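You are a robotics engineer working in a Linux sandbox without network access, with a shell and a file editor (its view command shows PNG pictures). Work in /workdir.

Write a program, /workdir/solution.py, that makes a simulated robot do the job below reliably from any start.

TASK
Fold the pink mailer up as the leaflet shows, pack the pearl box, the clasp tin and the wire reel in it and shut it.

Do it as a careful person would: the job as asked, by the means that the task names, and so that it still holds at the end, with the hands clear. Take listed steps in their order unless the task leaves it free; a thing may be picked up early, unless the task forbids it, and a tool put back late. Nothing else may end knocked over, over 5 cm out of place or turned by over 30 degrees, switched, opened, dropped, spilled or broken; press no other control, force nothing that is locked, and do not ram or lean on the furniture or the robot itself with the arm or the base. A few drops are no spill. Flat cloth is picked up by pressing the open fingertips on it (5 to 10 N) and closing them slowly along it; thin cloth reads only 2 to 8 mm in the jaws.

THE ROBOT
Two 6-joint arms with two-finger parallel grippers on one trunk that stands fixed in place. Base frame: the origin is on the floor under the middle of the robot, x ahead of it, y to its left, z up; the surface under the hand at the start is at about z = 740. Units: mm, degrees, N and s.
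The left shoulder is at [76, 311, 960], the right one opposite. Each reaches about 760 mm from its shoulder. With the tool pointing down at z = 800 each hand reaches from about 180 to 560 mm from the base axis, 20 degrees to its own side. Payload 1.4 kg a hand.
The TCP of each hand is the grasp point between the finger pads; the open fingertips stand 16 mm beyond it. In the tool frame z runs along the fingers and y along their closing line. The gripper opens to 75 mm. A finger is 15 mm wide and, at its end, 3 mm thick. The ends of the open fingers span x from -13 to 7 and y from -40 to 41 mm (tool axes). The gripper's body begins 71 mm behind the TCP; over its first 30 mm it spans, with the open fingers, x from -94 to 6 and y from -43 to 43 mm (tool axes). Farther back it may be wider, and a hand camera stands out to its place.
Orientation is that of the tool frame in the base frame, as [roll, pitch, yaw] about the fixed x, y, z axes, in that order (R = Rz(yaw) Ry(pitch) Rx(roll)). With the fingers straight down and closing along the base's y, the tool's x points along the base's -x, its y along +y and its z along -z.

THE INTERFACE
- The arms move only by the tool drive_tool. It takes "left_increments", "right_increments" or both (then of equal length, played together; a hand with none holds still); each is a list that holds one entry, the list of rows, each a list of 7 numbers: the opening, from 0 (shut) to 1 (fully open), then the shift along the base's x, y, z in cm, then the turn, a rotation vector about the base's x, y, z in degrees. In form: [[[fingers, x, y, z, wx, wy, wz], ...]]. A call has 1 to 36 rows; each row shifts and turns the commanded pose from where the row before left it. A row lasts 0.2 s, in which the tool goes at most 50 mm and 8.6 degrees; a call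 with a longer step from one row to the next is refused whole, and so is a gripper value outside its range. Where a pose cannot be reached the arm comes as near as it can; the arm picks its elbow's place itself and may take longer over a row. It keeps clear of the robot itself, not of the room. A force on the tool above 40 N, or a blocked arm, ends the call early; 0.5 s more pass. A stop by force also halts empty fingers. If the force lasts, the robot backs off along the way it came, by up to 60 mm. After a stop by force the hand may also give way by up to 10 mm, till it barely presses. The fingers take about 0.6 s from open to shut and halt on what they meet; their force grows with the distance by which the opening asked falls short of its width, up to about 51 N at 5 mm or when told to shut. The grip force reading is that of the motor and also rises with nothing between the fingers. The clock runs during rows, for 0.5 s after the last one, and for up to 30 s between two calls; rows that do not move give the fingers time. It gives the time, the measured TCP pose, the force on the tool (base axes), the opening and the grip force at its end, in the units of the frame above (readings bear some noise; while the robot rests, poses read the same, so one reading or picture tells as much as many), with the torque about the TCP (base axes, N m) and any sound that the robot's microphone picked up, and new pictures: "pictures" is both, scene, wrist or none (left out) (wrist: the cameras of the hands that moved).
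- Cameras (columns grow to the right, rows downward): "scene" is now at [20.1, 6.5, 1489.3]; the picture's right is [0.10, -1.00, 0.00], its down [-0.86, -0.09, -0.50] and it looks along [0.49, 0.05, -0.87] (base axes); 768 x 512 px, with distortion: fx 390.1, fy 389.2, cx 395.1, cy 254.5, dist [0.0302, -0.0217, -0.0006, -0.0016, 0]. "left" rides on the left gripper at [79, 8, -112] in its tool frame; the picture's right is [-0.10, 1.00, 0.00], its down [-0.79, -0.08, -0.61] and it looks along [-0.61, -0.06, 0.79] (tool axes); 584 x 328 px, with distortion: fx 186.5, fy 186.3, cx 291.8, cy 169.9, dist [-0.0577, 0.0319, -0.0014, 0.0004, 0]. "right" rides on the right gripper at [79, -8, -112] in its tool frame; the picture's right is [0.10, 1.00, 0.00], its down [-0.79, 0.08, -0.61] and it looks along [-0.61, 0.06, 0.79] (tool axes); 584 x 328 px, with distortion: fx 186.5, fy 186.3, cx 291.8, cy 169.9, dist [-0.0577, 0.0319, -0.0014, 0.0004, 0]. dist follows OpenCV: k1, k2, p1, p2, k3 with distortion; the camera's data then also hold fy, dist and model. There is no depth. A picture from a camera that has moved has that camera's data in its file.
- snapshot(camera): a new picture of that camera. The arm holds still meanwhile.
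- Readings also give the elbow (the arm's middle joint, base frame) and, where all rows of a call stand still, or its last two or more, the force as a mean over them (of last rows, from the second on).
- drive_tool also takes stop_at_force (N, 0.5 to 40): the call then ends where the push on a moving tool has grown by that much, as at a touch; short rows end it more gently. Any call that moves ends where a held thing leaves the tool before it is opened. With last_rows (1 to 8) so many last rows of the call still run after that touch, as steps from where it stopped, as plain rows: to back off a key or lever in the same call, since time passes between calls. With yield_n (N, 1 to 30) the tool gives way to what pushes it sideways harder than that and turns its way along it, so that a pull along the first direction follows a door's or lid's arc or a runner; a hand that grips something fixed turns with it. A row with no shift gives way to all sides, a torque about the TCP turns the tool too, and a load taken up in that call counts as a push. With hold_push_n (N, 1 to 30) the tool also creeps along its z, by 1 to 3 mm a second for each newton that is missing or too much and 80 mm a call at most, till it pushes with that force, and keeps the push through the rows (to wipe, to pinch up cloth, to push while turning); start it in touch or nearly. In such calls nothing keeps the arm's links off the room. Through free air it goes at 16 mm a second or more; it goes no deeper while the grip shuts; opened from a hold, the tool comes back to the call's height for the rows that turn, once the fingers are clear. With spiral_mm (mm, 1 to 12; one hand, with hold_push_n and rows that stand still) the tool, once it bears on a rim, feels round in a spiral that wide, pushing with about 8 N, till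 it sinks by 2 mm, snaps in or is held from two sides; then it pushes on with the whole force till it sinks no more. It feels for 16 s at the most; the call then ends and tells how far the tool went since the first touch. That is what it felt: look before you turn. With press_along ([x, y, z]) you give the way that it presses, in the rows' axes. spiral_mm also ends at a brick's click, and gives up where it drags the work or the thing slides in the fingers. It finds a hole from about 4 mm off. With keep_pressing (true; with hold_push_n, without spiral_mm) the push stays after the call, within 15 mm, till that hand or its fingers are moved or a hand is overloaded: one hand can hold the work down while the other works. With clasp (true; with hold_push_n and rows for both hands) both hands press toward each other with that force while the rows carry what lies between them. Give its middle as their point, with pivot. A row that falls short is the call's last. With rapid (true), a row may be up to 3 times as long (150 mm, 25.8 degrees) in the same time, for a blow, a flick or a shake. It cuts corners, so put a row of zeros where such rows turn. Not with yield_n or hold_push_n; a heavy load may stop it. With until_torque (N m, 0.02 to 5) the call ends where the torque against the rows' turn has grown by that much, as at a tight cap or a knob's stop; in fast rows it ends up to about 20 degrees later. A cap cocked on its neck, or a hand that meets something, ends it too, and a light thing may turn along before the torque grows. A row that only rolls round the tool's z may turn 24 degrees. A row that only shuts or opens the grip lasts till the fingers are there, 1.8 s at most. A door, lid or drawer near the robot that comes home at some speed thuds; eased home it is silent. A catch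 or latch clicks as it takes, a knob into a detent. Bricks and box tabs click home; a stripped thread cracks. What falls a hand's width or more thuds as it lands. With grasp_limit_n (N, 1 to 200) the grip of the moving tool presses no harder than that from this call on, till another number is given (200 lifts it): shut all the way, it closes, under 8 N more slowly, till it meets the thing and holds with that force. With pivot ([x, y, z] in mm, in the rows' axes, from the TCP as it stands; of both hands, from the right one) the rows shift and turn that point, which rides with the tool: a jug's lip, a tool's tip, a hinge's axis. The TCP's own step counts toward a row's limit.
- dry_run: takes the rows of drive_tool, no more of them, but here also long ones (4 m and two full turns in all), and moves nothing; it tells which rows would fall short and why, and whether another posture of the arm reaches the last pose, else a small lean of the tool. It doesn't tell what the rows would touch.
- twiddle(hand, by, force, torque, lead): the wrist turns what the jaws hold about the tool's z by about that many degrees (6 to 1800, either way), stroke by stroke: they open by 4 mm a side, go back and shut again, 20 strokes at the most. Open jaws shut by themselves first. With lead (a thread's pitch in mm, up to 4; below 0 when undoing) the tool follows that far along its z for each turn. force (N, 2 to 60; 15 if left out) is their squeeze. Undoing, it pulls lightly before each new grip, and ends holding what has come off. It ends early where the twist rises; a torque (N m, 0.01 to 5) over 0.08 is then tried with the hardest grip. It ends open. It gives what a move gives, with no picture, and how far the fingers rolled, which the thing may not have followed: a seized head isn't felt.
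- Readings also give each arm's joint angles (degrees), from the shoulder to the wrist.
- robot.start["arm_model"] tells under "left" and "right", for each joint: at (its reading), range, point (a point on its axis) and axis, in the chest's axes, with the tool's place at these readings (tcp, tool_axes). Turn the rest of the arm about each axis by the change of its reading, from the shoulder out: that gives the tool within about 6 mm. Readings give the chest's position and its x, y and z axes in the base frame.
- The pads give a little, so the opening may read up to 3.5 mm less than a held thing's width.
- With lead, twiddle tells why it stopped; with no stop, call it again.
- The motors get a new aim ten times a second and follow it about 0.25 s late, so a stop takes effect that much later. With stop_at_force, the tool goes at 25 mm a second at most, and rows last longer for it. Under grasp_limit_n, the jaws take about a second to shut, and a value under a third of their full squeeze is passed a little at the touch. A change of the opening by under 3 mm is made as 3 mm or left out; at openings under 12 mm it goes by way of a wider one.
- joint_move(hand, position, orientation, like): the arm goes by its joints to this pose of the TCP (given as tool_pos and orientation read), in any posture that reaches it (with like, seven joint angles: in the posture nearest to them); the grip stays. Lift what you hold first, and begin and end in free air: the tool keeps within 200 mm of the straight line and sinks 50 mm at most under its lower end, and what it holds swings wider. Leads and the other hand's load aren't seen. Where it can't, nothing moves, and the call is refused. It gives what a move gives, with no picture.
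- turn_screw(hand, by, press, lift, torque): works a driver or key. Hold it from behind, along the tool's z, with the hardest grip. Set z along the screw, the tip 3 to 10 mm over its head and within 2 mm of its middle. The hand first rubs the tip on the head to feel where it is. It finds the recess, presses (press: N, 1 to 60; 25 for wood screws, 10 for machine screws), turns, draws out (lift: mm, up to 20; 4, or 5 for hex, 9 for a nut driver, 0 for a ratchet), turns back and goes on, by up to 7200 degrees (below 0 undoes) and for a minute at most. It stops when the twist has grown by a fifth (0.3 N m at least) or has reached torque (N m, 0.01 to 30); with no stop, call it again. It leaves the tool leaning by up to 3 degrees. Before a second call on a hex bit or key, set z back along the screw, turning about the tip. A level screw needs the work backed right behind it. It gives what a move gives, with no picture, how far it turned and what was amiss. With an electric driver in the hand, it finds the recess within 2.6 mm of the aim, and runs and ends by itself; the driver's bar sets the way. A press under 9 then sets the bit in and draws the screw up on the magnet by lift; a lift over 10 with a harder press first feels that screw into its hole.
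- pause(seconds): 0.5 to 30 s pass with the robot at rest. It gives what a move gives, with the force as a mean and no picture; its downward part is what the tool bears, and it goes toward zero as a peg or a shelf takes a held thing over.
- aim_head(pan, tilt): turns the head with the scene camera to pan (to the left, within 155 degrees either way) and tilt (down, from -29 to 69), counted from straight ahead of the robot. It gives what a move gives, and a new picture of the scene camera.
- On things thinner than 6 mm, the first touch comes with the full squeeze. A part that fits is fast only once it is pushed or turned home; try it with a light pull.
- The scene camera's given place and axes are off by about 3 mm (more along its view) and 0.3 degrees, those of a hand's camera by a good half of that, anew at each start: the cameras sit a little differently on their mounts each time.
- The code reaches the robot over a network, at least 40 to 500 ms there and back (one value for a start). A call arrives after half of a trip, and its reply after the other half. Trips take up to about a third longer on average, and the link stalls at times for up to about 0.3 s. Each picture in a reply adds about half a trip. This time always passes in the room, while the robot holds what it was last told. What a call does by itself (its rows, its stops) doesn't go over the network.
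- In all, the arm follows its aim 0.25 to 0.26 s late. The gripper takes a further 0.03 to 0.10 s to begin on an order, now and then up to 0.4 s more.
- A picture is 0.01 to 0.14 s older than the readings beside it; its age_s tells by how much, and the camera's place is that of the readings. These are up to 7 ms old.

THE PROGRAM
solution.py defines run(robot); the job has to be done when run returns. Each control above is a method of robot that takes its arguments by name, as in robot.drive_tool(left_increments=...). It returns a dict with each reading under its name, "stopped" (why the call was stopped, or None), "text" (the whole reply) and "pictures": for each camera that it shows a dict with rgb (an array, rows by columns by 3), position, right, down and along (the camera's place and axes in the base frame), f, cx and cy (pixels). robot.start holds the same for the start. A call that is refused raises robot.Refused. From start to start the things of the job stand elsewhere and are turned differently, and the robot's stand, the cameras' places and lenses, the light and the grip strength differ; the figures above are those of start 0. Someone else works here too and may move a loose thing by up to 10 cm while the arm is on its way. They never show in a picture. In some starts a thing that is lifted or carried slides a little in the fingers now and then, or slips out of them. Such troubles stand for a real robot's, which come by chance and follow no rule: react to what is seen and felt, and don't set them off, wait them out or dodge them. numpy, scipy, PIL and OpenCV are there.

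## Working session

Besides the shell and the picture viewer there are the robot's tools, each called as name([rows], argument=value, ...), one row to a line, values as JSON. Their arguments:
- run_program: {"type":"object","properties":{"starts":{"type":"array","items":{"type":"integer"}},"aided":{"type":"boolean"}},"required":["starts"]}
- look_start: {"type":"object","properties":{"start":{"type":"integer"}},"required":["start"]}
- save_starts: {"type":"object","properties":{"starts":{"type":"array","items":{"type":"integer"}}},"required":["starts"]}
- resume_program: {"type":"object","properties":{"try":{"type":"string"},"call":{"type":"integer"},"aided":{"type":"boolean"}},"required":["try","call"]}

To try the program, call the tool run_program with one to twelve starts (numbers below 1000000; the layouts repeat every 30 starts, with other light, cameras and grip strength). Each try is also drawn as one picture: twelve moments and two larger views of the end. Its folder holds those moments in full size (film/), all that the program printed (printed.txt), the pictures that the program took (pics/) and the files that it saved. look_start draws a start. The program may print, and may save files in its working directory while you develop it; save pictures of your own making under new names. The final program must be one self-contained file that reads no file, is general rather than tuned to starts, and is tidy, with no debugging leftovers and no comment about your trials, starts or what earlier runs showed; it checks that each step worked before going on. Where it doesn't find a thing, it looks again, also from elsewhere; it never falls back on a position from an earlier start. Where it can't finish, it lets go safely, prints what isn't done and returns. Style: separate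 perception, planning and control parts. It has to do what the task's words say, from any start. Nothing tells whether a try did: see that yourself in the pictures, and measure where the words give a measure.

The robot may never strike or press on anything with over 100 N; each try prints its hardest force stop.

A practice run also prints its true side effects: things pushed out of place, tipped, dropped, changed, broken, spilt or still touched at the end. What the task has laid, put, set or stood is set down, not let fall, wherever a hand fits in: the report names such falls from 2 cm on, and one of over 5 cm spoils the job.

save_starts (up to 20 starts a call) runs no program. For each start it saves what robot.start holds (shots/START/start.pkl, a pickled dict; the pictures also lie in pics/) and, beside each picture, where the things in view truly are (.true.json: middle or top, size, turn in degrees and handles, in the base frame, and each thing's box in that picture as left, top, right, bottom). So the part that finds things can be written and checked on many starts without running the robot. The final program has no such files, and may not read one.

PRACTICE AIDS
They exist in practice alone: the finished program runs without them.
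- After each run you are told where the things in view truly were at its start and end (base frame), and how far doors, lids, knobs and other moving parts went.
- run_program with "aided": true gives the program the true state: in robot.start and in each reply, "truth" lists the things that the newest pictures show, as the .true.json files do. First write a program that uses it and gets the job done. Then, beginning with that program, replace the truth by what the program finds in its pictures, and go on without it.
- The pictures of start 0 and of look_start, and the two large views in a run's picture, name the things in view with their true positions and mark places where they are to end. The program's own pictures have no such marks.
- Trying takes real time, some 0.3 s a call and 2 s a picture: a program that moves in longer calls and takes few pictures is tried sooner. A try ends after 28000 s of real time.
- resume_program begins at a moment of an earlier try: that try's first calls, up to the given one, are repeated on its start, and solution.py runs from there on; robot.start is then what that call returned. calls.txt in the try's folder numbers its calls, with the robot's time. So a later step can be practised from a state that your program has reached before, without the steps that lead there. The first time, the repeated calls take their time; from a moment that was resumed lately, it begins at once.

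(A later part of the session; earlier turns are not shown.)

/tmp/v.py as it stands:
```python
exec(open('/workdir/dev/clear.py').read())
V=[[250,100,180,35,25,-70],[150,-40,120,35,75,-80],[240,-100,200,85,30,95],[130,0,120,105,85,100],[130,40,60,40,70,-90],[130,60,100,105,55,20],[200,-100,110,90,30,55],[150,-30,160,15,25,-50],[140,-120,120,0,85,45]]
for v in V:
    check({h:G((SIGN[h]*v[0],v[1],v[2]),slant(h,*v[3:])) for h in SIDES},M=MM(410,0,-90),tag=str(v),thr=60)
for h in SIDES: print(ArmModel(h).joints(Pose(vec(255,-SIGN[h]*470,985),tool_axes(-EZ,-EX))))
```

View /workdir/pics/t.png

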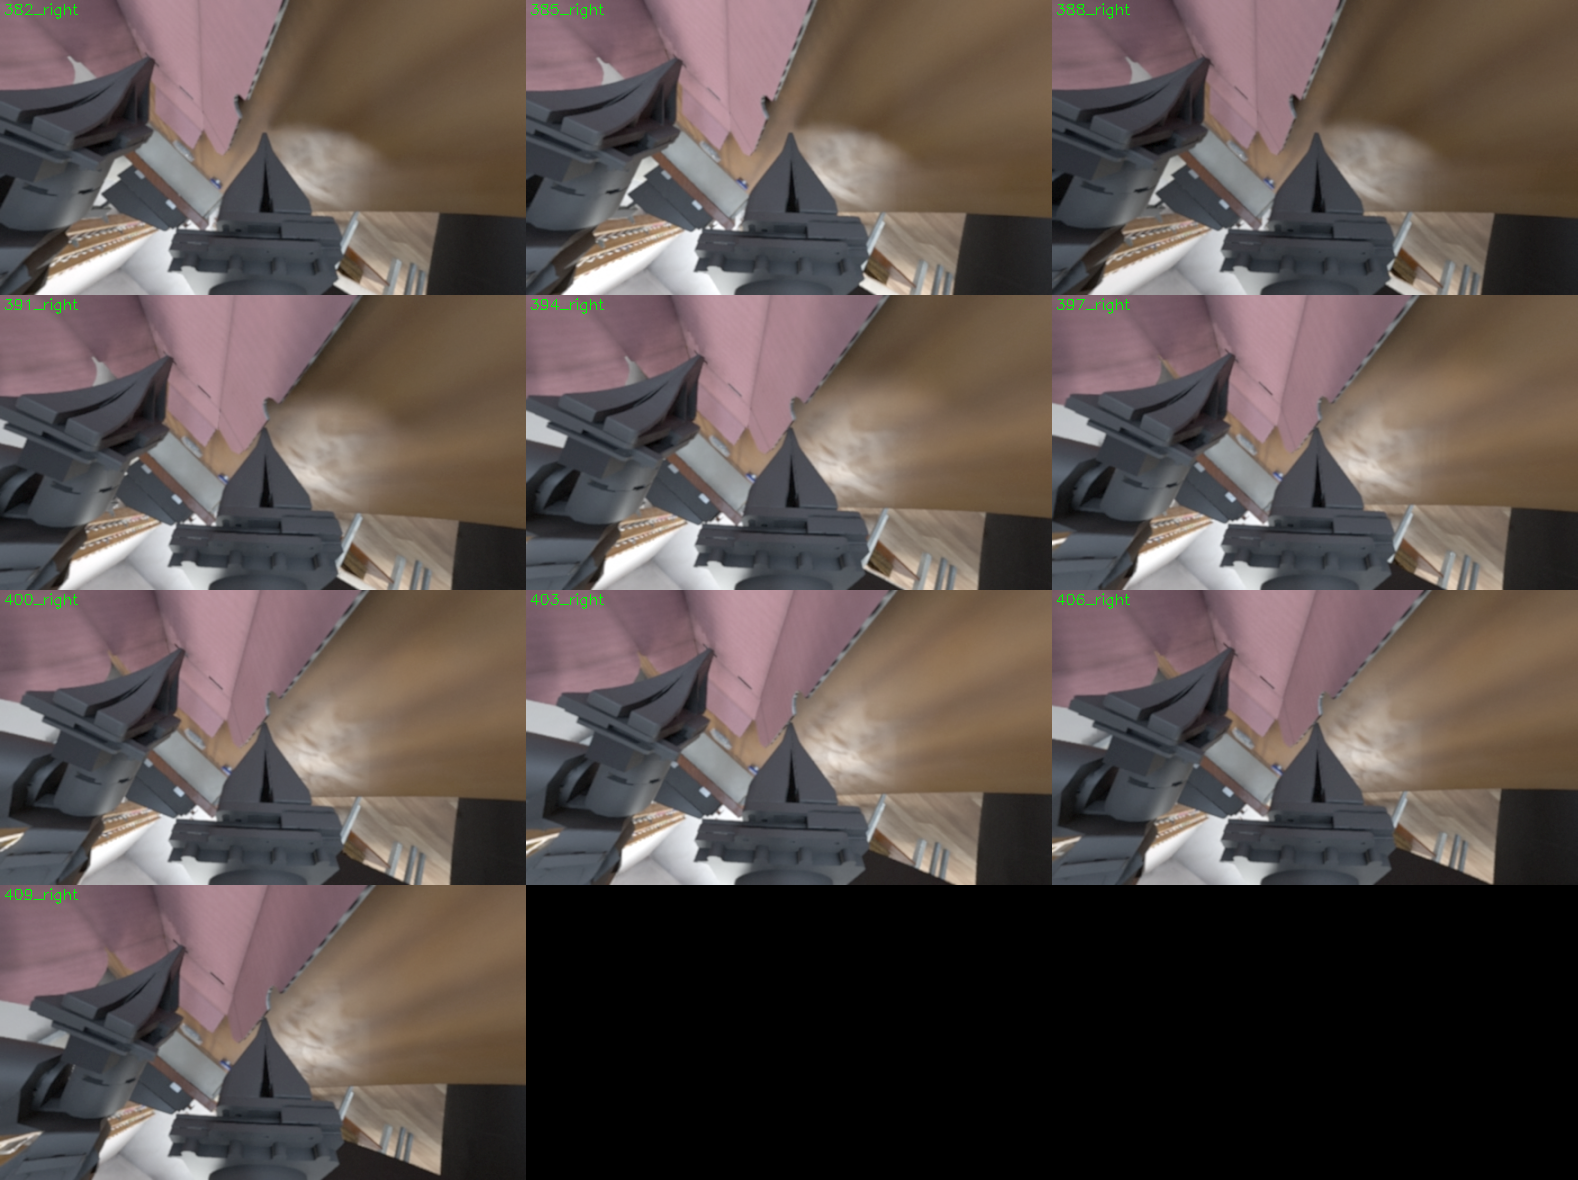

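```bash
cd /workdir && python3 dev/v.py 100_start0 78 112 lr | grep "pinch" | sed 's/l\[-2[0-9][0-9] [^g]*g0 //; s/ r\[[34][0-9][0-9] [^g]*g0//' | cut -c1-120; grep -h lift_flap runs/100_start*/verbose.txt runs/095_start*/verbose.txt | cut -c1-70; cat dev/pinches.py | head -30
```

```text
85 pinch_up l[-460 -156 241] e[2 0 -4] F[0 0 -1] g0 r[45 -89 34] e[4 -11 6] F[-2 3 -2] g52
86 pinch_up l[-460 -156 242] e[0 0 0] F[0 0 0] g0 r[38 -76 66] e[-2 11 -9] F[1 -1 0] g64 => [406, 4] -92 t0 FW13
89 pinch_up l[-458 -160 242] e[0 0 0] F[1 0 0] g0
90 pinch_up l[-458 -160 242] e[0 0 0] F[0 0 0] g0
91 pinch_up l[-198 0 60] e[0 0 0] F[1 0 -1] g75 => [406, 4] -92 t0 FW13
97 pinch_up l[-189 -1 25] e[-1 -1 -2] F[3 2 -18] g57
98 pinch_up l[-199 -3 72] e[0 -3 -3] F[0 -2 0] g69 => [406, 5] -92 t0 FW13 LIW20
101 pinch_up l[-456 -162 247] e[2 1 2] F[-1 3 2] g0
102 pinch_up l[-457 -162 247] e[1 1 2] F[0 1 0] g0 r[200 -2 62] e[1 -2 2] F[-1 1 -1] g75 => [406, 5] -92 t0 FW13 LIW20?
111 pinch_up l[-457 -162 247] e[1 1 2] F[-1 0 -1] g0 r[189 -2 27] e[1 -2 -2] F[-3 4 -18] g57
112 pinch_up l[-457 -162 247] e[1 1 2] F[-2 2 0] g0 r[198 -1 74] e[-1 -1 -1] F[2 -1 0] g68
88 lift_flap [404.   6.] -91 d[-2.  2.] 1 t0 FW 13/13
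100 lift_flap [404.   7.] -92 d[-2.  2.] 0 t0 LIW 20/20
114 lift_flap [403.   7.] -91 d[-3.  2.] 1 t0 RIW 22/20
143 lift_flap [407. -83.] -126 d[-2.  3.] 0 t0 RLW 22/20
90 lift_flap [387.  -0.] -90 d[0. 1.] -0 t0 FW 1/2
111 lift_flap [390.   1.] -90 d[0. 0.] -0 t0 FW 20/21
122 lift_flap [390.   4.] -91 d[0. 0.] 0 t0 LIW 20/20
136 lift_flap [391.   6.] -91 d[1. 0.] 0 t0 RIW 20/19
169 lift_flap [400. -87.] -130 d[0. 0.] 0 t0 RLW 22/20
96 lift_flap [387.   2.] -91 d[-3.  2.] 0 t0 FW -0/0
112 lift_flap [386.   5.] -91 d[-4.  3.] -0 t0 FW 12/12
134 lift_flap [387.   6.] -92 d[-3.  1.] 0 t0 LIW 12/12
149 lift_flap [388.   3.] -92 d[-4.  2.] 0 t0 LIW 28/28
170 lift_flap [389.  -0.] -91 d[-3.  2.] 1 t0 RIW 10/11
197 lift_flap [390.   4.] -92 d[-3.  2.] 0 t0 RIW 25/25
230 lift_flap [391. -88.] -127 d[-3.  1.] 0 t0 RLW 20/20
87 lift_flap [402.   5.] -91 d[-3.  2.] 0 t0 FW 22/21
107 lift_flap [402.   1.] -91 d[-3.  1.] 0 t0 LIW 20/18
117 lift_flap [403.   1.] -91 d[-3.  1.] 0 t0 RIW 23/21
145 lift_flap [408. -86.] -126 d[-2.  2.] 0 t0 RLW 23/20
83 lift_flap [377.  13.] -92 d[ 2. -0.] 1 t0 FW 15/16
97 lift_flap [377.  13.] -93 d[ 2. -0.] 0 t0 LIW 0/-0
117 lift_flap [378.  12.] -93 d[2. 1.] 0 t0 LIW 0/0
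127 lift_flap [378.  14.] -93 d[2. 0.] 0 t0 LIW 21/20
150 lift_flap [379.  19.] -93 d[1. 1.] 0 t0 RIW 19/16
170 lift_flap [400. -78.] -124 d[1. 0.] -0 t0 RLW 21/20
82 lift_flap [380.   1.] -90 d[-2.  1.] 1 t0 FW 14/14
96 lift_flap [380.  -2.] -91 d[-2.  1.] 0 t0 LIW 19/19
108 lift_flap [380.  -2.] -91 d[-2.  1.] 0 t0 RIW -0/-0
132 lift_flap [383.   6.] -91 d[-2.  1.] -0 t0 RIW 19/19
158 lift_flap [405. -84.] -129 d[-2.  1.] 1 t0 RLW 20/21
import sys; sys.path.insert(0,'/workdir/dev')
from v import *
for pat in sys.argv[1:]:
  for d in sorted(glob.glob(f'/workdir/runs/{pat}*')):
    L=pickle.load(open(d+'/log.pkl','rb')); log=L['log']
    for lk in L['looks']:
        if lk['where']!='lift_flap': continue
        name=list(lk['expected'])[0]; es=[e for e in log if e['n']<=lk['n0'] and e['where']=='pinch_up' and 'left_tool_pos' in e['r']][-4:]
        h=lk['cameras'][0]; P=PANELS[name]; o=f"{d[-11:]} {es[0]['n']} {abbr(name)}"
        F=thaw(es[0]['frame'])
        for e in es[:3]:
            H=hand_of(e,h); t=F.inverse()@H.tip; y=t.R[:,1]*np.sign(t.R[:,1]@P.outward); f=F.R.T@H.force
            i,u=t.p-y*H.gap/2,t.p+y*H.gap/2
            o+=f" | g{H.gap:.0f} in{(i-P.crease)@P.outward:.0f},{i[2]:.1f} out{(u-P.crease)@P.outward-P.length:.0f},{u[2]:.1f} F{f@P.outward:.0f},{f[2]:.0f} m{e['r'][h+'_gripper_force']:.0f}"
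        a=thaw(lk['after']); b=thaw(lk['before']); print(o,f"=> {a.angles[name]:.0f} mv{(b.frame.R.T@(a.frame.p-b.frame.p))@P.outward:.0f}")
```

```bash
cd /workdir && wc -l src/*.py && cat src/g_job.py
```

```text
   112 src/a_geom.py
   126 src/b_arm.py
   119 src/c_mailer.py
    85 src/d2_calibration.py
    78 src/d3_eyes.py
   294 src/d_perception.py
   522 src/e_planning.py
   247 src/f_control.py
   590 src/g_job.py
  2173 total
# ======================================================================================
# The job
# ======================================================================================

class Job:
    """The steps of the job. Each is checked with the cameras and repeated if it has not worked."""

    def __init__(self, robot):
        self.robot = robot
        self.motion = Motion(robot)
        self.hands = Hands(self.motion)
        self.eyes = Eyes(robot, self.motion.hands)
        self.packers = {}

    def steps(self):
        return [("finding the mailer and the three things", self.survey),
                ("clearing the space for the blank", self.clear_space),
                ("laying the blank square", self.lay_square),
                ("lifting the flaps off the table", self.lift_flaps),
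                ("folding the back wall up", self.fold_back_wall),
                ("folding the front wall up", self.fold_front_wall),
                ("folding the four ears in", self.fold_ears),
                ("rolling and locking the left side wall", lambda: self.lock_side(LEFT)),
                ("rolling and locking the right side wall", lambda: self.lock_side(RIGHT)),
                ("packing the three things", self.pack),
                ("shutting the lid", self.shut)]

    # ---- Looking and checking -------------------------------------------------------

    @property
    def mailer(self):
        return self.eyes.mailer

    @property
    def angles(self):
        return self.eyes.mailer.angles

    def look(self, expected=None, cameras=SIDES):
        self.eyes.look(expected, cameras)
        self.hands.frame = self.mailer.frame

    def confirm(self):
        """With a hand about to touch the mailer: makes sure that it has not been moved meanwhile."""
        if self.eyes.mailer_has_moved():
            raise Setback("the mailer has been moved")

    def work(self, action, expected, done, trouble, well=lambda: True, cameras=SIDES, tries=3):
        """Repeats an action, and a look at the creases that it should change, till it is well done."""
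        for _ in range(tries):
            try:
                action()
            except Setback:
                self.hands.withdraw()
            self.look(expected, cameras)
            if done() and well():
                return
        if not done():
            raise Failure(trouble)

    def unchanged(self, *creases):
        return {name: self.angles[name] for name in creases}

    def survey(self):
        self.eyes.turn_head()
        for place in (clear_of_table, gate, clear_of_table):
            self.hands.rest(place)
            if self.eyes.survey():
                break
        else:
            raise Failure("the flat mailer is not to be seen")
        self.calibrate(FIRST_VIEWS)
        self.find(self.eyes.items)

    def calibrate(self, views):
        """Shows the blank to the hand cameras from several sides, to learn how the arms truly stand."""
        for _ in range(3):
            sightings = []
            for view in views:
                with suppress(Setback):
                    self.motion.travel({side: viewpoint(side, view) for side in SIDES}, rest=2, pictures="wrist")
                    sightings += [self.eyes.mailer_sight(side, self.motion.reply) for side in SIDES]
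            self.hands.rest(clear_of_table)
            before = self.mailer.frame
            self.look()
            if apart(before, self.mailer.frame) < 3:
                self.eyes.calibrate([self.eyes.mailer_sight(Eyes.SCENE)] + sightings)
                self.hands.frame = self.mailer.frame
                return
        raise Failure("the blank does not lie still")

    def find(self, items):
        """Looks for the items with one camera after another, and from other places, till all are seen."""
        for place, pan in ((clear_of_table, 0), (gate, 0), (clear_of_table, 25), (gate, -25)):
            self.hands.rest(place)
            if pan:
                self.eyes.turn_head(pan)
            for camera in (Eyes.SCENE,) + SIDES:
                items = items and self.eyes.spot(camera, items)
            if pan:
                self.eyes.turn_head()
            if not items:
                return
        raise Failure("not to be seen: " + ", ".join(item.name for item in items))

    # ---- Moving the items -----------------------------------------------------------

    def pick(self, side, item, planner):
        """Takes an item off the table, after one more look at it from just above."""
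        grasp = planner(self.motion[side].model, item)
        if grasp is None:
            raise Setback("the item is out of reach")
        self.motion.travel({side: Goal(grasp.pose, OPEN_GAP).shifted(z=70)})
        before = item.pose
        if self.eyes.spot(side, [item]) or np.linalg.norm(item.pose.p - before.p) > 15:
            raise Setback("the item has been moved")
        goal = Goal(grasp.pose.shifted(item.pose.p - before.p), OPEN_GAP)
        self.motion.move({side: [goal.shifted(z=22)]})
        self.motion.land(side, goal)
        self.motion.set_gap({side: 0}, limit=30)
        self.motion.move({side: [goal.opened(0).shifted(z=45)]})
        self.check_grip(side, item)

    def holds(self, side, item):
        return abs(self.motion[side].gap - item.width + 2) < 6

    def check_grip(self, side, item):
        if not self.holds(side, item):
            raise Setback("the item is not in the jaws")

    def set_down(self, side, item, spot):
        """Sets the held item on the table, pointing away from the arm's foot."""
        hand = self.motion[side]
        heading = heading_from(hand.model, spot)
        elevation = np.degrees(np.arcsin(-hand.goal.pose.R[2, 2]))
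        goal = Goal(around_item(spot, pointing(heading, elevation), TABLE_Z))
        self.motion.travel({side: goal.shifted(z=45)})
        self.check_grip(side, item)
        self.motion.move({side: [goal.shifted(z=16)]})
        self.motion.land(side, goal.shifted(z=1))
        self.motion.set_gap({side: OPEN_GAP})
        self.motion.move({side: [goal.opened(OPEN_GAP).shifted(z=70)]})
        item.pose = on_table(*spot[:2], heading)

    def break_off(self, side, item):
        """After a setback with an item: puts it back if it is still held, and looks for it."""
        with suppress(Setback):
            self.motion.move({side: [Goal(self.motion[side].tip, self.motion[side].goal.gap).shifted(z=50)]})
            if self.holds(side, item):
                self.set_down(side, item, item.pose.p)
        self.find([item])

    def park(self, item, area):
        """Sees to it that an item lies outside the area, and so that it can be taken for packing."""
        side = self.packers[item.name]
        model, others = self.motion[side].model, [other for other in self.eyes.items if other is not item]
        for _ in range(6):
            grasp = plan_packing_grasp(model, item)
            if room_from(area, item.pose.p) > 35 and grasp and grasp.cost < 25:
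                return
            spot = plan_parking(model, item, others, area, self.eyes.table)
            if spot is None:
                break
            try:
                self.pick(side, item, plan_grasp)
                self.set_down(side, item, spot)
                self.find([item])
            except Setback:
                self.break_off(side, item)
        raise Failure(f"the {item.name} cannot be moved out of the way")

    def clear_space(self):
        self.packers = packing_hands(self.eyes.items)
        for item in self.eyes.items:
            self.park(item, working_area(self.mailer, self.eyes.table))

    def is_packed(self, item):
        x, y, _ = self.mailer.frame.inverse().apply(item.pose.p)
        return abs(x) < HALF_WIDTH - 15 and abs(y) < HALF_DEPTH - 10

    def put_in(self, side, item):
        way = packing_way(side, item)
        self.hands.travel({side: way[0]})
        self.check_grip(side, item)
        self.confirm()
        self.hands.move(side, way[1:-1], speed=90)
        self.motion.land(side, way[-1].seen_from(self.mailer.frame))
        self.check_grip(side, item)
        gap = self.motion[side].gap + 9
        self.motion.set_gap({side: gap})
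        item.pose = on_table(*self.mailer.frame.apply(way[-1].pose.p)[:2], yaw_of(self.mailer.frame) + 90)
        self.hands.move(side, [goal.opened(gap) for goal in way[-3:0:-1]])
        self.hands.rest(gate)
        self.eyes.spot(Eyes.SCENE, [item])

    def pack(self):
        for item in self.eyes.items:
            side = self.packers[item.name]
            for _ in range(6):
                if self.is_packed(item):
                    break
                try:
                    if plan_packing_grasp(self.motion[side].model, item) is None:
                        self.park(item, working_area(self.mailer, self.eyes.table))
                    self.pick(side, item, plan_packing_grasp)
                    self.put_in(side, item)
                except Setback:
                    self.break_off(side, item)
                    self.hands.rest(gate)
                    self.look()
            if not self.is_packed(item):
                raise Failure(f"the {item.name} is not in the box")

    # ---- Moving the mailer ----------------------------------------------------------

    def slide(self, place, tolerance=12):
        """Drags the mailer by two flat panels till it lies at the place."""
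        models = {side: self.motion[side].model for side in SIDES}
        for _ in range(12):
            target = short_of_leaflet(self.mailer, place, self.eyes.table)
            if apart(self.mailer.frame, target) < tolerance:
                return
            tracks = plan_slide(models, self.mailer, target, self.eyes.table)
            if tracks is None:
                break
            try:
                self.drag(tracks)
            except Setback:
                self.hands.withdraw()
            self.hands.rest(clear_of_table)
            self.look()
        raise Failure("the mailer cannot be slid into place")

    def drag(self, tracks):
        starts = {side: Goal(poses[0]) for side, poses in tracks.items()}
        self.motion.travel({side: start.shifted(z=70) for side, start in starts.items()})
        self.confirm()
        self.motion.move({side: [start.shifted(z=6)] for side, start in starts.items()})
        self.motion.settle(*SIDES, tolerance=2)
        self.motion.move({side: dragging(poses) for side, poses in tracks.items()}, speed=70, keep_trim=True)
        ends = {side: Goal(Pose(self.motion[side].tip.p, start.pose.R)) for side, start in starts.items()}
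        self.motion.move({side: [end.pushing(-5 * EZ), end.shifted(z=5), end.shifted(z=70)]
                          for side, end in ends.items()}, speed=80)

    def bring_to(self, place, tolerance=16):
        """Brings the mailer back to a place, by its front wall if that stands."""
        if self.angles["front wall"] < 70:
            self.slide(place, tolerance)
        elif apart(self.mailer.frame, place) > tolerance:
            self.take_front_wall(LEFT if self.mailer.frame.p[1] > place.p[1] else RIGHT, place)
            self.hands.let_go()
            self.hands.rest(gate)
            self.look()

    def lay_square(self):
        self.slide(square_place(self.eyes.table))
        self.calibrate(CLOSE_VIEWS)

    def hold_down(self, hold):
        self.hands.travel({hold.side: hold.way[0]})
        self.confirm()
        self.hands.press_down(hold)

    def finish(self, side):
        """Takes the working hand away, and then the holding one."""
        self.hands.rest(gate, [side])
        self.hands.let_go()
        self.hands.rest(gate)

    # ---- Folding --------------------------------------------------------------------

    def lift_flaps(self):
        for pinch in (FRONT_PINCH, *HEM_PINCHES):
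            self.lift_flap(pinch, square_place(self.eyes.table), 18 if pinch is FRONT_PINCH else 30)

    def lift_flap(self, pinch, place, tolerance):
        def action():
            self.slide(place, tolerance)
            self.pinch_up(pinch)

        self.work(action, {pinch.name: 17}, lambda: self.angles[pinch.name] > 12,
                  f"the {pinch.name} stays flat", cameras=[pinch.side], tries=4)

    def pinch_up(self, pinch):
        side, hand = pinch.side, self.motion[pinch.side]
        self.hands.rest(clear_of_table, [OTHER[side]])
        self.hands.travel({side: pinch.start().shifted(z=60)})
        self.confirm()
        landed = self.seat_pinch(pinch)
        width = hand.gap + 2
        with suppress(Setback):
            self.hands.move(side, [pinch.swung(landed, angle, width) for angle in pinch.SWING],
                            keep_trim=True, speed=70, rest=15)
        self.hands.move(side, pinch.release(landed, width, min(FULL_GAP, hand.gap + 12)), keep_trim=True, speed=80)

    def seat_pinch(self, pinch):
        """Shuts the jaws on the flap's edge; their gap shows if the inner one is behind the crease."""
        side, hand, inward = pinch.side, self.motion[pinch.side], 0.0
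        for tries_left in (2, 1, 0):
            start = pinch.start(inward)
            self.hands.move(side, [start.shifted(z=10)])
            self.motion.settle(side)
            self.hands.bear_on(side, pinch.landed(start))
            landed = self.hands.tip(side)
            shut = pinch.swung(landed, 0, pinch.span, share=0.8)
            self.hands.move(side, [replace(shut, gap=pinch.gap), shut], keep_trim=True, rest=5, grasp_limit_n=8)
            behind = hand.gap + 1.5 - pinch.panel.length
            if not (-4 < behind < 3.5 and tries_left):
                return landed
            self.hands.move(side, [Goal(landed, pinch.gap)], keep_trim=True, rest=3)
            inward += min(4, pinch.BEHIND - behind)

    def fold_back_wall(self):
        self.work(self.lift_back_wall, {"back wall": 52, "lid": 3, "right lid wing": 0},
                  lambda: self.angles["back wall"] > 38, "the back wall does not rise")
        expected = {"back wall": 84, "lid": 0, "left back ear": -9, "right back ear": -9}
        self.work(self.tip_back_wall, {**expected, **self.unchanged("right lid wing")},
                  lambda: self.angles["back wall"] > 76, "the back wall does not stay up",
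                  lambda: self.angles["back wall"] > 84)

    def lift_back_wall(self, top=102):
        """Raises the back wall by the lid's wing, far enough for a finger to get behind it."""
        place = lifting_place(self.eyes.table)
        if self.angles["back wall"] < 8 and self.angles["right lid wing"] < 12:
            self.lift_flap(WING_PINCH, place, 14)
        self.slide(place, 30)
        self.hands.rest(clear_of_table)
        self.hold_down(LIFT_HOLD)
        rest, sprung = max(0, self.angles["back wall"]), 0.55 * top
        start = lifting(rest, max(self.angles["right lid wing"] + 8, 33 - rest), 26)
        self.hands.approach(RIGHT, [start.shifted(45, 0, 60), start.shifted(40, 0, 3)], 1.5)
        self.hands.move(RIGHT, [start], speed=50, keep_trim=True)
        self.motion.set_gap({RIGHT: 0}, limit=200)
        self.hands.push([lifting(angle, rest=rest) for angle in np.linspace(rest, top, 10)[1:]], speed=70)
        self.motion.settle(RIGHT, tolerance=2)
        self.robot.pause(seconds=5)
        free = lifting(sprung, 3, 24)
        self.hands.push([lifting(angle, rest=sprung) for angle in (90, 75)]
                        + [free.opened(0), free, free.backed(50)], speed=70)
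        self.finish(RIGHT)

    def tip_back_wall(self, top=152):
        """Bends the back wall far forward, from where it springs back upright."""
        self.bring_to(WORK_PLACE, 12)
        self.hands.rest(gate)
        self.hold_down(BACK_HOLD)
        rest = self.angles["back wall"]
        start, end = behind_back_wall(rest - 13, rest), behind_back_wall(75, 88)
        self.hands.approach(RIGHT, [start.shifted(95, -5, 15), start])
        for first, last in ((rest, 106), (115, top)):
            self.hands.move(RIGHT, [behind_back_wall(angle, rest) for angle in np.linspace(first, last, 5)], speed=60)
            self.motion.settle(RIGHT, tolerance=2)
        self.robot.pause(seconds=8)
        self.hands.move(RIGHT, [behind_back_wall(angle, 88) for angle in (135, 120, 105, 90)]
                        + [end, end.shifted(100, 0, 15)], speed=80)
        self.finish(RIGHT)

    def fold_front_wall(self):
        self.work(self.lift_front_wall, {"front wall": 42, **self.unchanged("back wall", "lid")},
                  lambda: self.angles["front wall"] > 30, "the front wall does not rise", tries=4)
        expected = {"front wall": 86, "left front ear": -14, "right front ear": -14}
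        self.work(self.tip_front_wall, {**expected, **self.unchanged("back wall", "lid")},
                  lambda: self.angles["front wall"] > 72, "the front wall does not stay up",
                  lambda: self.angles["front wall"] > 84)

    def lift_front_wall(self, top=72):
        """Raises the front wall by its edge, far enough for a fingertip to get under it."""
        self.bring_to(WORK_PLACE)
        self.hold_down(FRONT_HOLD)
        rest = self.angles["front wall"]
        start = on_front_edge(max(14, rest - 5), rest).shifted(y=-16)
        self.hands.approach(RIGHT, [start.shifted(z=70), start], 1.5)
        self.hands.push([on_front_edge(angle, rest) for angle in np.linspace(rest, top, 7)], speed=50)
        self.robot.pause(seconds=3)
        end = on_front_edge(top - 20, rest)
        self.hands.push([end, end.shifted(0, -22, -4), end.shifted(20, -25, 60)], speed=80)
        self.finish(RIGHT)

    def tip_front_wall(self, top=151):
        """Bends the front wall far inward, from where it springs back upright."""
        self.bring_to(WORK_PLACE)
        self.hold_down(FRONT_HOLD)
        rest = self.angles["front wall"]
        arc = [under_front_wall(angle, rest) for angle in np.linspace(rest, top, 10)]
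        start = arc[0].shifted(y=-26)
        self.hands.approach(RIGHT, [start.shifted(30, 5, 75), start.shifted(z=25), start])
        self.hands.push(arc, speed=60)
        self.motion.settle(RIGHT)
        self.robot.pause(seconds=6)
        end = under_front_wall(80, 90)
        self.hands.push([under_front_wall(angle, 88) for angle in (135, 120, 105, 90)]
                        + [end.shifted(y=-15), end.shifted(40, -15, 60)], speed=80)
        self.finish(RIGHT)

    def open_ears(self, side):
        return [end for end in (BACK, FRONT) if self.angles[f"{side} {end} ear"] < 72]

    def fold_ears(self):
        for side in SIDES:
            expected = {f"{side} {end} ear": 86 for end in (BACK, FRONT)}
            self.work(lambda: self.turn_ears_in(side), {**expected, **self.unchanged("back wall", "front wall", "lid")},
                      lambda: not self.open_ears(side), f"the {side} ears do not stay in")

    def turn_ears_in(self, side, top=152):
        self.bring_to(WORK_PLACE)
        self.hold_down(SIDE_HOLDS[OTHER[side]])
        s = SIGN[side]
        for end in self.open_ears(side):
            wall = self.angles[end + " wall"]
            start = behind_ear(side, end, wall, min(self.angles[f"{side} {end} ear"] - 20, -30))
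            done = behind_ear(side, end, wall, 70, 90)
            self.hands.approach(side, [start.shifted(s * 50, 0, 60), start.shifted(s * 25, 0, 8), start])
            self.hands.push([behind_ear(side, end, wall, angle) for angle in (0, 20, 45, 70, 90, 110, 130, 140, top)],
                            speed=60)
            self.motion.settle(side, ignore=EZ)
            self.robot.pause(seconds=4)
            self.hands.push([behind_ear(side, end, wall, angle, 90) for angle in (130, 110, 90)]
                            + [done, done.shifted(s * 70, -20, 50)], speed=80)
        self.finish(side)

    def lock_side(self, side):
        hem = {name: angle for name, angle in locked_side(side).items() if "ear" not in name}
        expected = {**hem, "back wall": 90, "front wall": 90, **self.unchanged("lid", side + " lid wing")}
        self.motion.clicks = 0
        self.work(lambda: self.roll_side(side), expected,
                  lambda: self.angles[side + " outer wall"] > 80 and sum(self.angles[name] for name in hem) > 245,
                  f"the {side} side wall does not lock", lambda: self.motion.clicks >= TABS, tries=4)
        self.eyes.mailer = self.mailer.folded(locked_side(side))

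    def roll_side(self, side):
        self.bring_to(WORK_PLACE)
        self.hold_down(SIDE_HOLDS[OTHER[side]])
        for end in (BACK, FRONT):
            if self.angles[end + " wall"] < 85:
                self.right_wall(side, end)
        if self.angles[side + " lid wing"] > 8:
            self.flatten_wing(side)
        way, goals = plan_roll(side, self.angles[side + " outer wall"],
                               self.angles[side + " wall top"] + self.angles[side + " inner wall"])
        self.hands.approach(side, way, 1.2)
        self.hands.move(side, goals[:1], speed=40, keep_trim=True)
        self.hands.push(goals, speed=50)
        self.snap_tabs(side)
        self.motion.set_gap({side: 30}, limit=200)
        self.hands.move(side, [rolled(side, 30).backed(70), rolled(side, 30).backed(70).shifted(SIGN[side] * 30, 0, 25)])
        self.finish(side)

    def snap_tabs(self, side):
        """Pinches the wall flat, then drags its inner half down with a light grip till the tabs click."""
        for grip, push in ((8, 19), (13, 24), (6, 24)):
            self.motion.set_gap({side: 0}, limit=200)
            if self.motion[side].gap > 5 * CARD:
                raise Setback("the side wall does not close")
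            self.motion.set_gap({side: 0}, limit=grip)
            self.hands.move(side, [rolled(side, 0).pushing(-push * EZ)], speed=40, keep_trim=True, rest=4)
            self.hands.move(side, [rolled(side, 0)], speed=80, keep_trim=True)
            if self.motion.clicks >= TABS:
                return

    def right_wall(self, side, end):
        """Nudges a wall upright, so that its ear lies where the side wall will close over it."""
        s, start, done = SIGN[side], righting(side, end, 52), righting(side, end, 80)
        way_in, way_out = {BACK: ((s * 70, -15, 25), [(s * 90, 0, 20), (s * 120, -90, 20)]),
                           FRONT: ((s * 20, -10, 60), [(s * 20, -10, 60)])}[end]
        self.hands.approach(side, [start.shifted(*way_in), start])
        self.hands.push([righting(side, end, angle) for angle in (70, 94)], speed=50)
        self.motion.settle(side)
        self.hands.push([done] + [done.shifted(*offset) for offset in way_out])

    def flatten_wing(self, side):
        """Bends a wing back out of the way of the hand that rolls the side wall."""
        self.hands.travel({side: before_wing(side, 45).backed(50)})
        self.hands.move(side, [before_wing(side, angle) for angle in (45, 15, -18)], speed=60)
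        self.motion.settle(side, tolerance=2)
        self.robot.pause(seconds=2)
        self.hands.move(side, [before_wing(side, 20), before_wing(side, 20).backed(70)])

    # ---- Shutting -------------------------------------------------------------------

    def shut(self):
        wings = [side + " lid wing" for side in SIDES]
        self.look(self.unchanged("lid", "tuck", *wings))
        self.work(self.curl_tuck, {"lid": -3, "tuck": 53}, lambda: self.angles["tuck"] > 42, "the tuck stays straight")
        self.work(self.lower_wings_in, {"lid": 32, "tuck": 64, **dict.fromkeys(wings, 87)},
                  lambda: lid_lean(self.mailer) > 26 and min(self.angles[name] for name in wings) > 76,
                  "the lid's wings do not stay inside")
        self.work(self.tuck_in, {"lid": 63, "tuck": 105},
                  lambda: lid_lean(self.mailer) > 52 and self.angles["tuck"] > 85, "the tuck does not go in")
        self.work(self.press_lid, {"lid": 90, "tuck": 88}, lambda: lid_lean(self.mailer) > 85, "the lid does not stay shut")
        self.hands.rest(clear_of_table)

    def take_front_wall(self, side, place):
        """Takes the box by its front wall, slides it to the place and holds it there."""
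        open_grip = front_wall_grip(side, 36)
        self.hands.travel({side: open_grip.backed(70)})
        self.confirm()
        self.hands.move(side, [open_grip])
        self.motion.settle(side)
        self.motion.set_gap({side: 0}, limit=200)
        hold = Hold(side, front_wall_grip(side).pushing(-9 * EZ), [open_grip.backed(70), open_grip])
        self.hands.hold, self.hands.frame = hold, place
        self.hands.move(side, [front_wall_grip(side)], speed=60)
        self.motion.settle(side)
        self.hands.move(side, [hold.goal], keep_trim=True)
        shift = place @ self.mailer.frame.inverse()
        for item in filter(self.is_packed, self.eyes.items):
            item.pose = shift @ item.pose
        self.eyes.mailer = self.mailer.placed(place)
        self.look()

    def curl_tuck(self, top=116, lean=-25):
        """Gives the tuck a set, with the lid leaning back so that it keeps none itself."""
        self.take_front_wall(LEFT, SHUTTING_PLACE)
        start = curling(lid_lean(self.mailer), self.angles["tuck"], 36)
        self.hands.approach(RIGHT, [start.backed(80), start], 1.2)
        self.motion.set_gap({RIGHT: 0}, limit=200)
        self.hands.push([curling(lean * share, top * share, loaded=True) for share in np.linspace(0, 1, 8)[1:]], speed=70)
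        self.motion.settle(RIGHT, tolerance=2)
        self.robot.pause(seconds=3)
        way_back = [curling(*stage) for stage in ((0.8 * lean, 0.8 * top), (-10, 72), (5, 62), (14, 56), (4, 47), (3, 50))]
        self.hands.push(way_back + [way_back[-1].opened(30), way_back[-1].opened(30).backed(85)], speed=70)
        self.finish(RIGHT)

    def lower_wings_in(self, low=36):
        """Both hands fold the wings in and lower the lid by them; then a fingertip takes it on down."""
        def both(wing, lean, **options):
            return {side: wing_grip(side, wing, lean, **options) for side in SIDES}

        def follow(stages, speed):
            self.hands.move_both({side: [stage[side] for stage in stages] for side in SIDES}, speed=speed)
            self.motion.settle(*SIDES, tolerance=1.5)

        lean = lid_lean(self.mailer)
        starts = {side: wing_grip(side, self.angles[side + " lid wing"], lean, 36) for side in SIDES}
        self.hands.travel({side: start.backed(70) for side, start in starts.items()})
        self.confirm()
        follow([starts], 120)
        self.motion.set_gap(dict.fromkeys(SIDES, 0), limit=200)
        first = min(self.angles[side + " lid wing"] for side in SIDES)
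        follow([both(wing, lean, down=1) for wing in np.linspace(first, 92, 7)[1:]], 70)
        follow([both(91, angle, down=1.5) for angle in np.linspace(lean, low, 4)[1:]], 50)
        self.hands.move(LEFT, [wing_grip(LEFT, 91, low, down=2.5)], keep_trim=True)
        self.leave_wing(RIGHT, low)
        self.look({"lid": 30, **self.unchanged("tuck"), "left lid wing": 90, "right lid wing": 87}, [RIGHT])
        ridge = on_ridge(lid_lean(self.mailer), self.angles["tuck"])
        self.hands.approach(RIGHT, [ridge.shifted(70, -10, 30), ridge.shifted(z=22), ridge.shifted(z=7)], 1.2)
        self.hands.move(RIGHT, [ridge.pushing(-3 * EZ)], speed=30, keep_trim=True)
        self.leave_wing(LEFT, low)
        self.hands.move(RIGHT, [on_ridge(angle, 56, 3) for angle in (40, 46, 52)], speed=30, keep_trim=True, rest=15)
        self.hands.move(RIGHT, [on_ridge(52, 56), on_ridge(46, 56).shifted(z=4), on_ridge(36, 56).shifted(z=25)], speed=25)
        self.hands.rest(gate)

    def leave_wing(self, side, lean):
        slack = wing_grip(side, 90, lean)
        self.hands.move(side, [slack, slack.opened(12)], rest=2, keep_trim=True)
        out = slack.opened(12).backed(28)
        self.hands.move(side, [out, out.shifted(SIGN[side] * 45, 0, 25)], speed=60)
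        self.hands.rest(gate, [side])

    def tuck_in(self):
        lean, tuck = lid_lean(self.mailer), self.angles["tuck"]
        start = astride_ridge(lean, tuck, wide=True)
        self.hands.approach(RIGHT, [start.shifted(70, -10, 40), start.shifted(z=35), start.shifted(z=8)], 1.2)
        stages = tucking(lean, tuck)
        for stage in stages:
            self.hands.move(RIGHT, [stage], speed=30, keep_trim=True, grasp_limit_n=200)
        free = stages[-1].opened(stages[-1].gap + 14)
        self.hands.move(RIGHT, [free, free.shifted(z=55)], speed=60)
        self.hands.rest(gate)

    def press_lid(self):
        start = on_lid(lid_lean(self.mailer))
        self.hands.approach(RIGHT, [start.shifted(60, -10, 45), start.shifted(z=35), start.shifted(z=8)])
        self.hands.move(RIGHT, [on_lid(*stage) for stage in ((max(lid_lean(self.mailer), 72), 2), (82, 3), (92, 6), (92, 12))],
                        speed=30, keep_trim=True, rest=20)
        self.hands.move(RIGHT, [on_lid(92), on_lid(90).shifted(z=50)], speed=30)
        self.hands.rest(gate)


def run(robot):
    job = Job(robot)
    steps = job.steps()
    for index, (_, step) in enumerate(steps):
        try:
            step()
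        except (Failure, Setback, robot.Refused) as trouble:
            with suppress(robot.Refused):
                job.hands.withdraw()
            print(f"Stopped: {trouble}. Not done: " + "; ".join(name for name, _ in steps[index:]) + ".")
            return
    print("The mailer is folded, packed and shut.")
```

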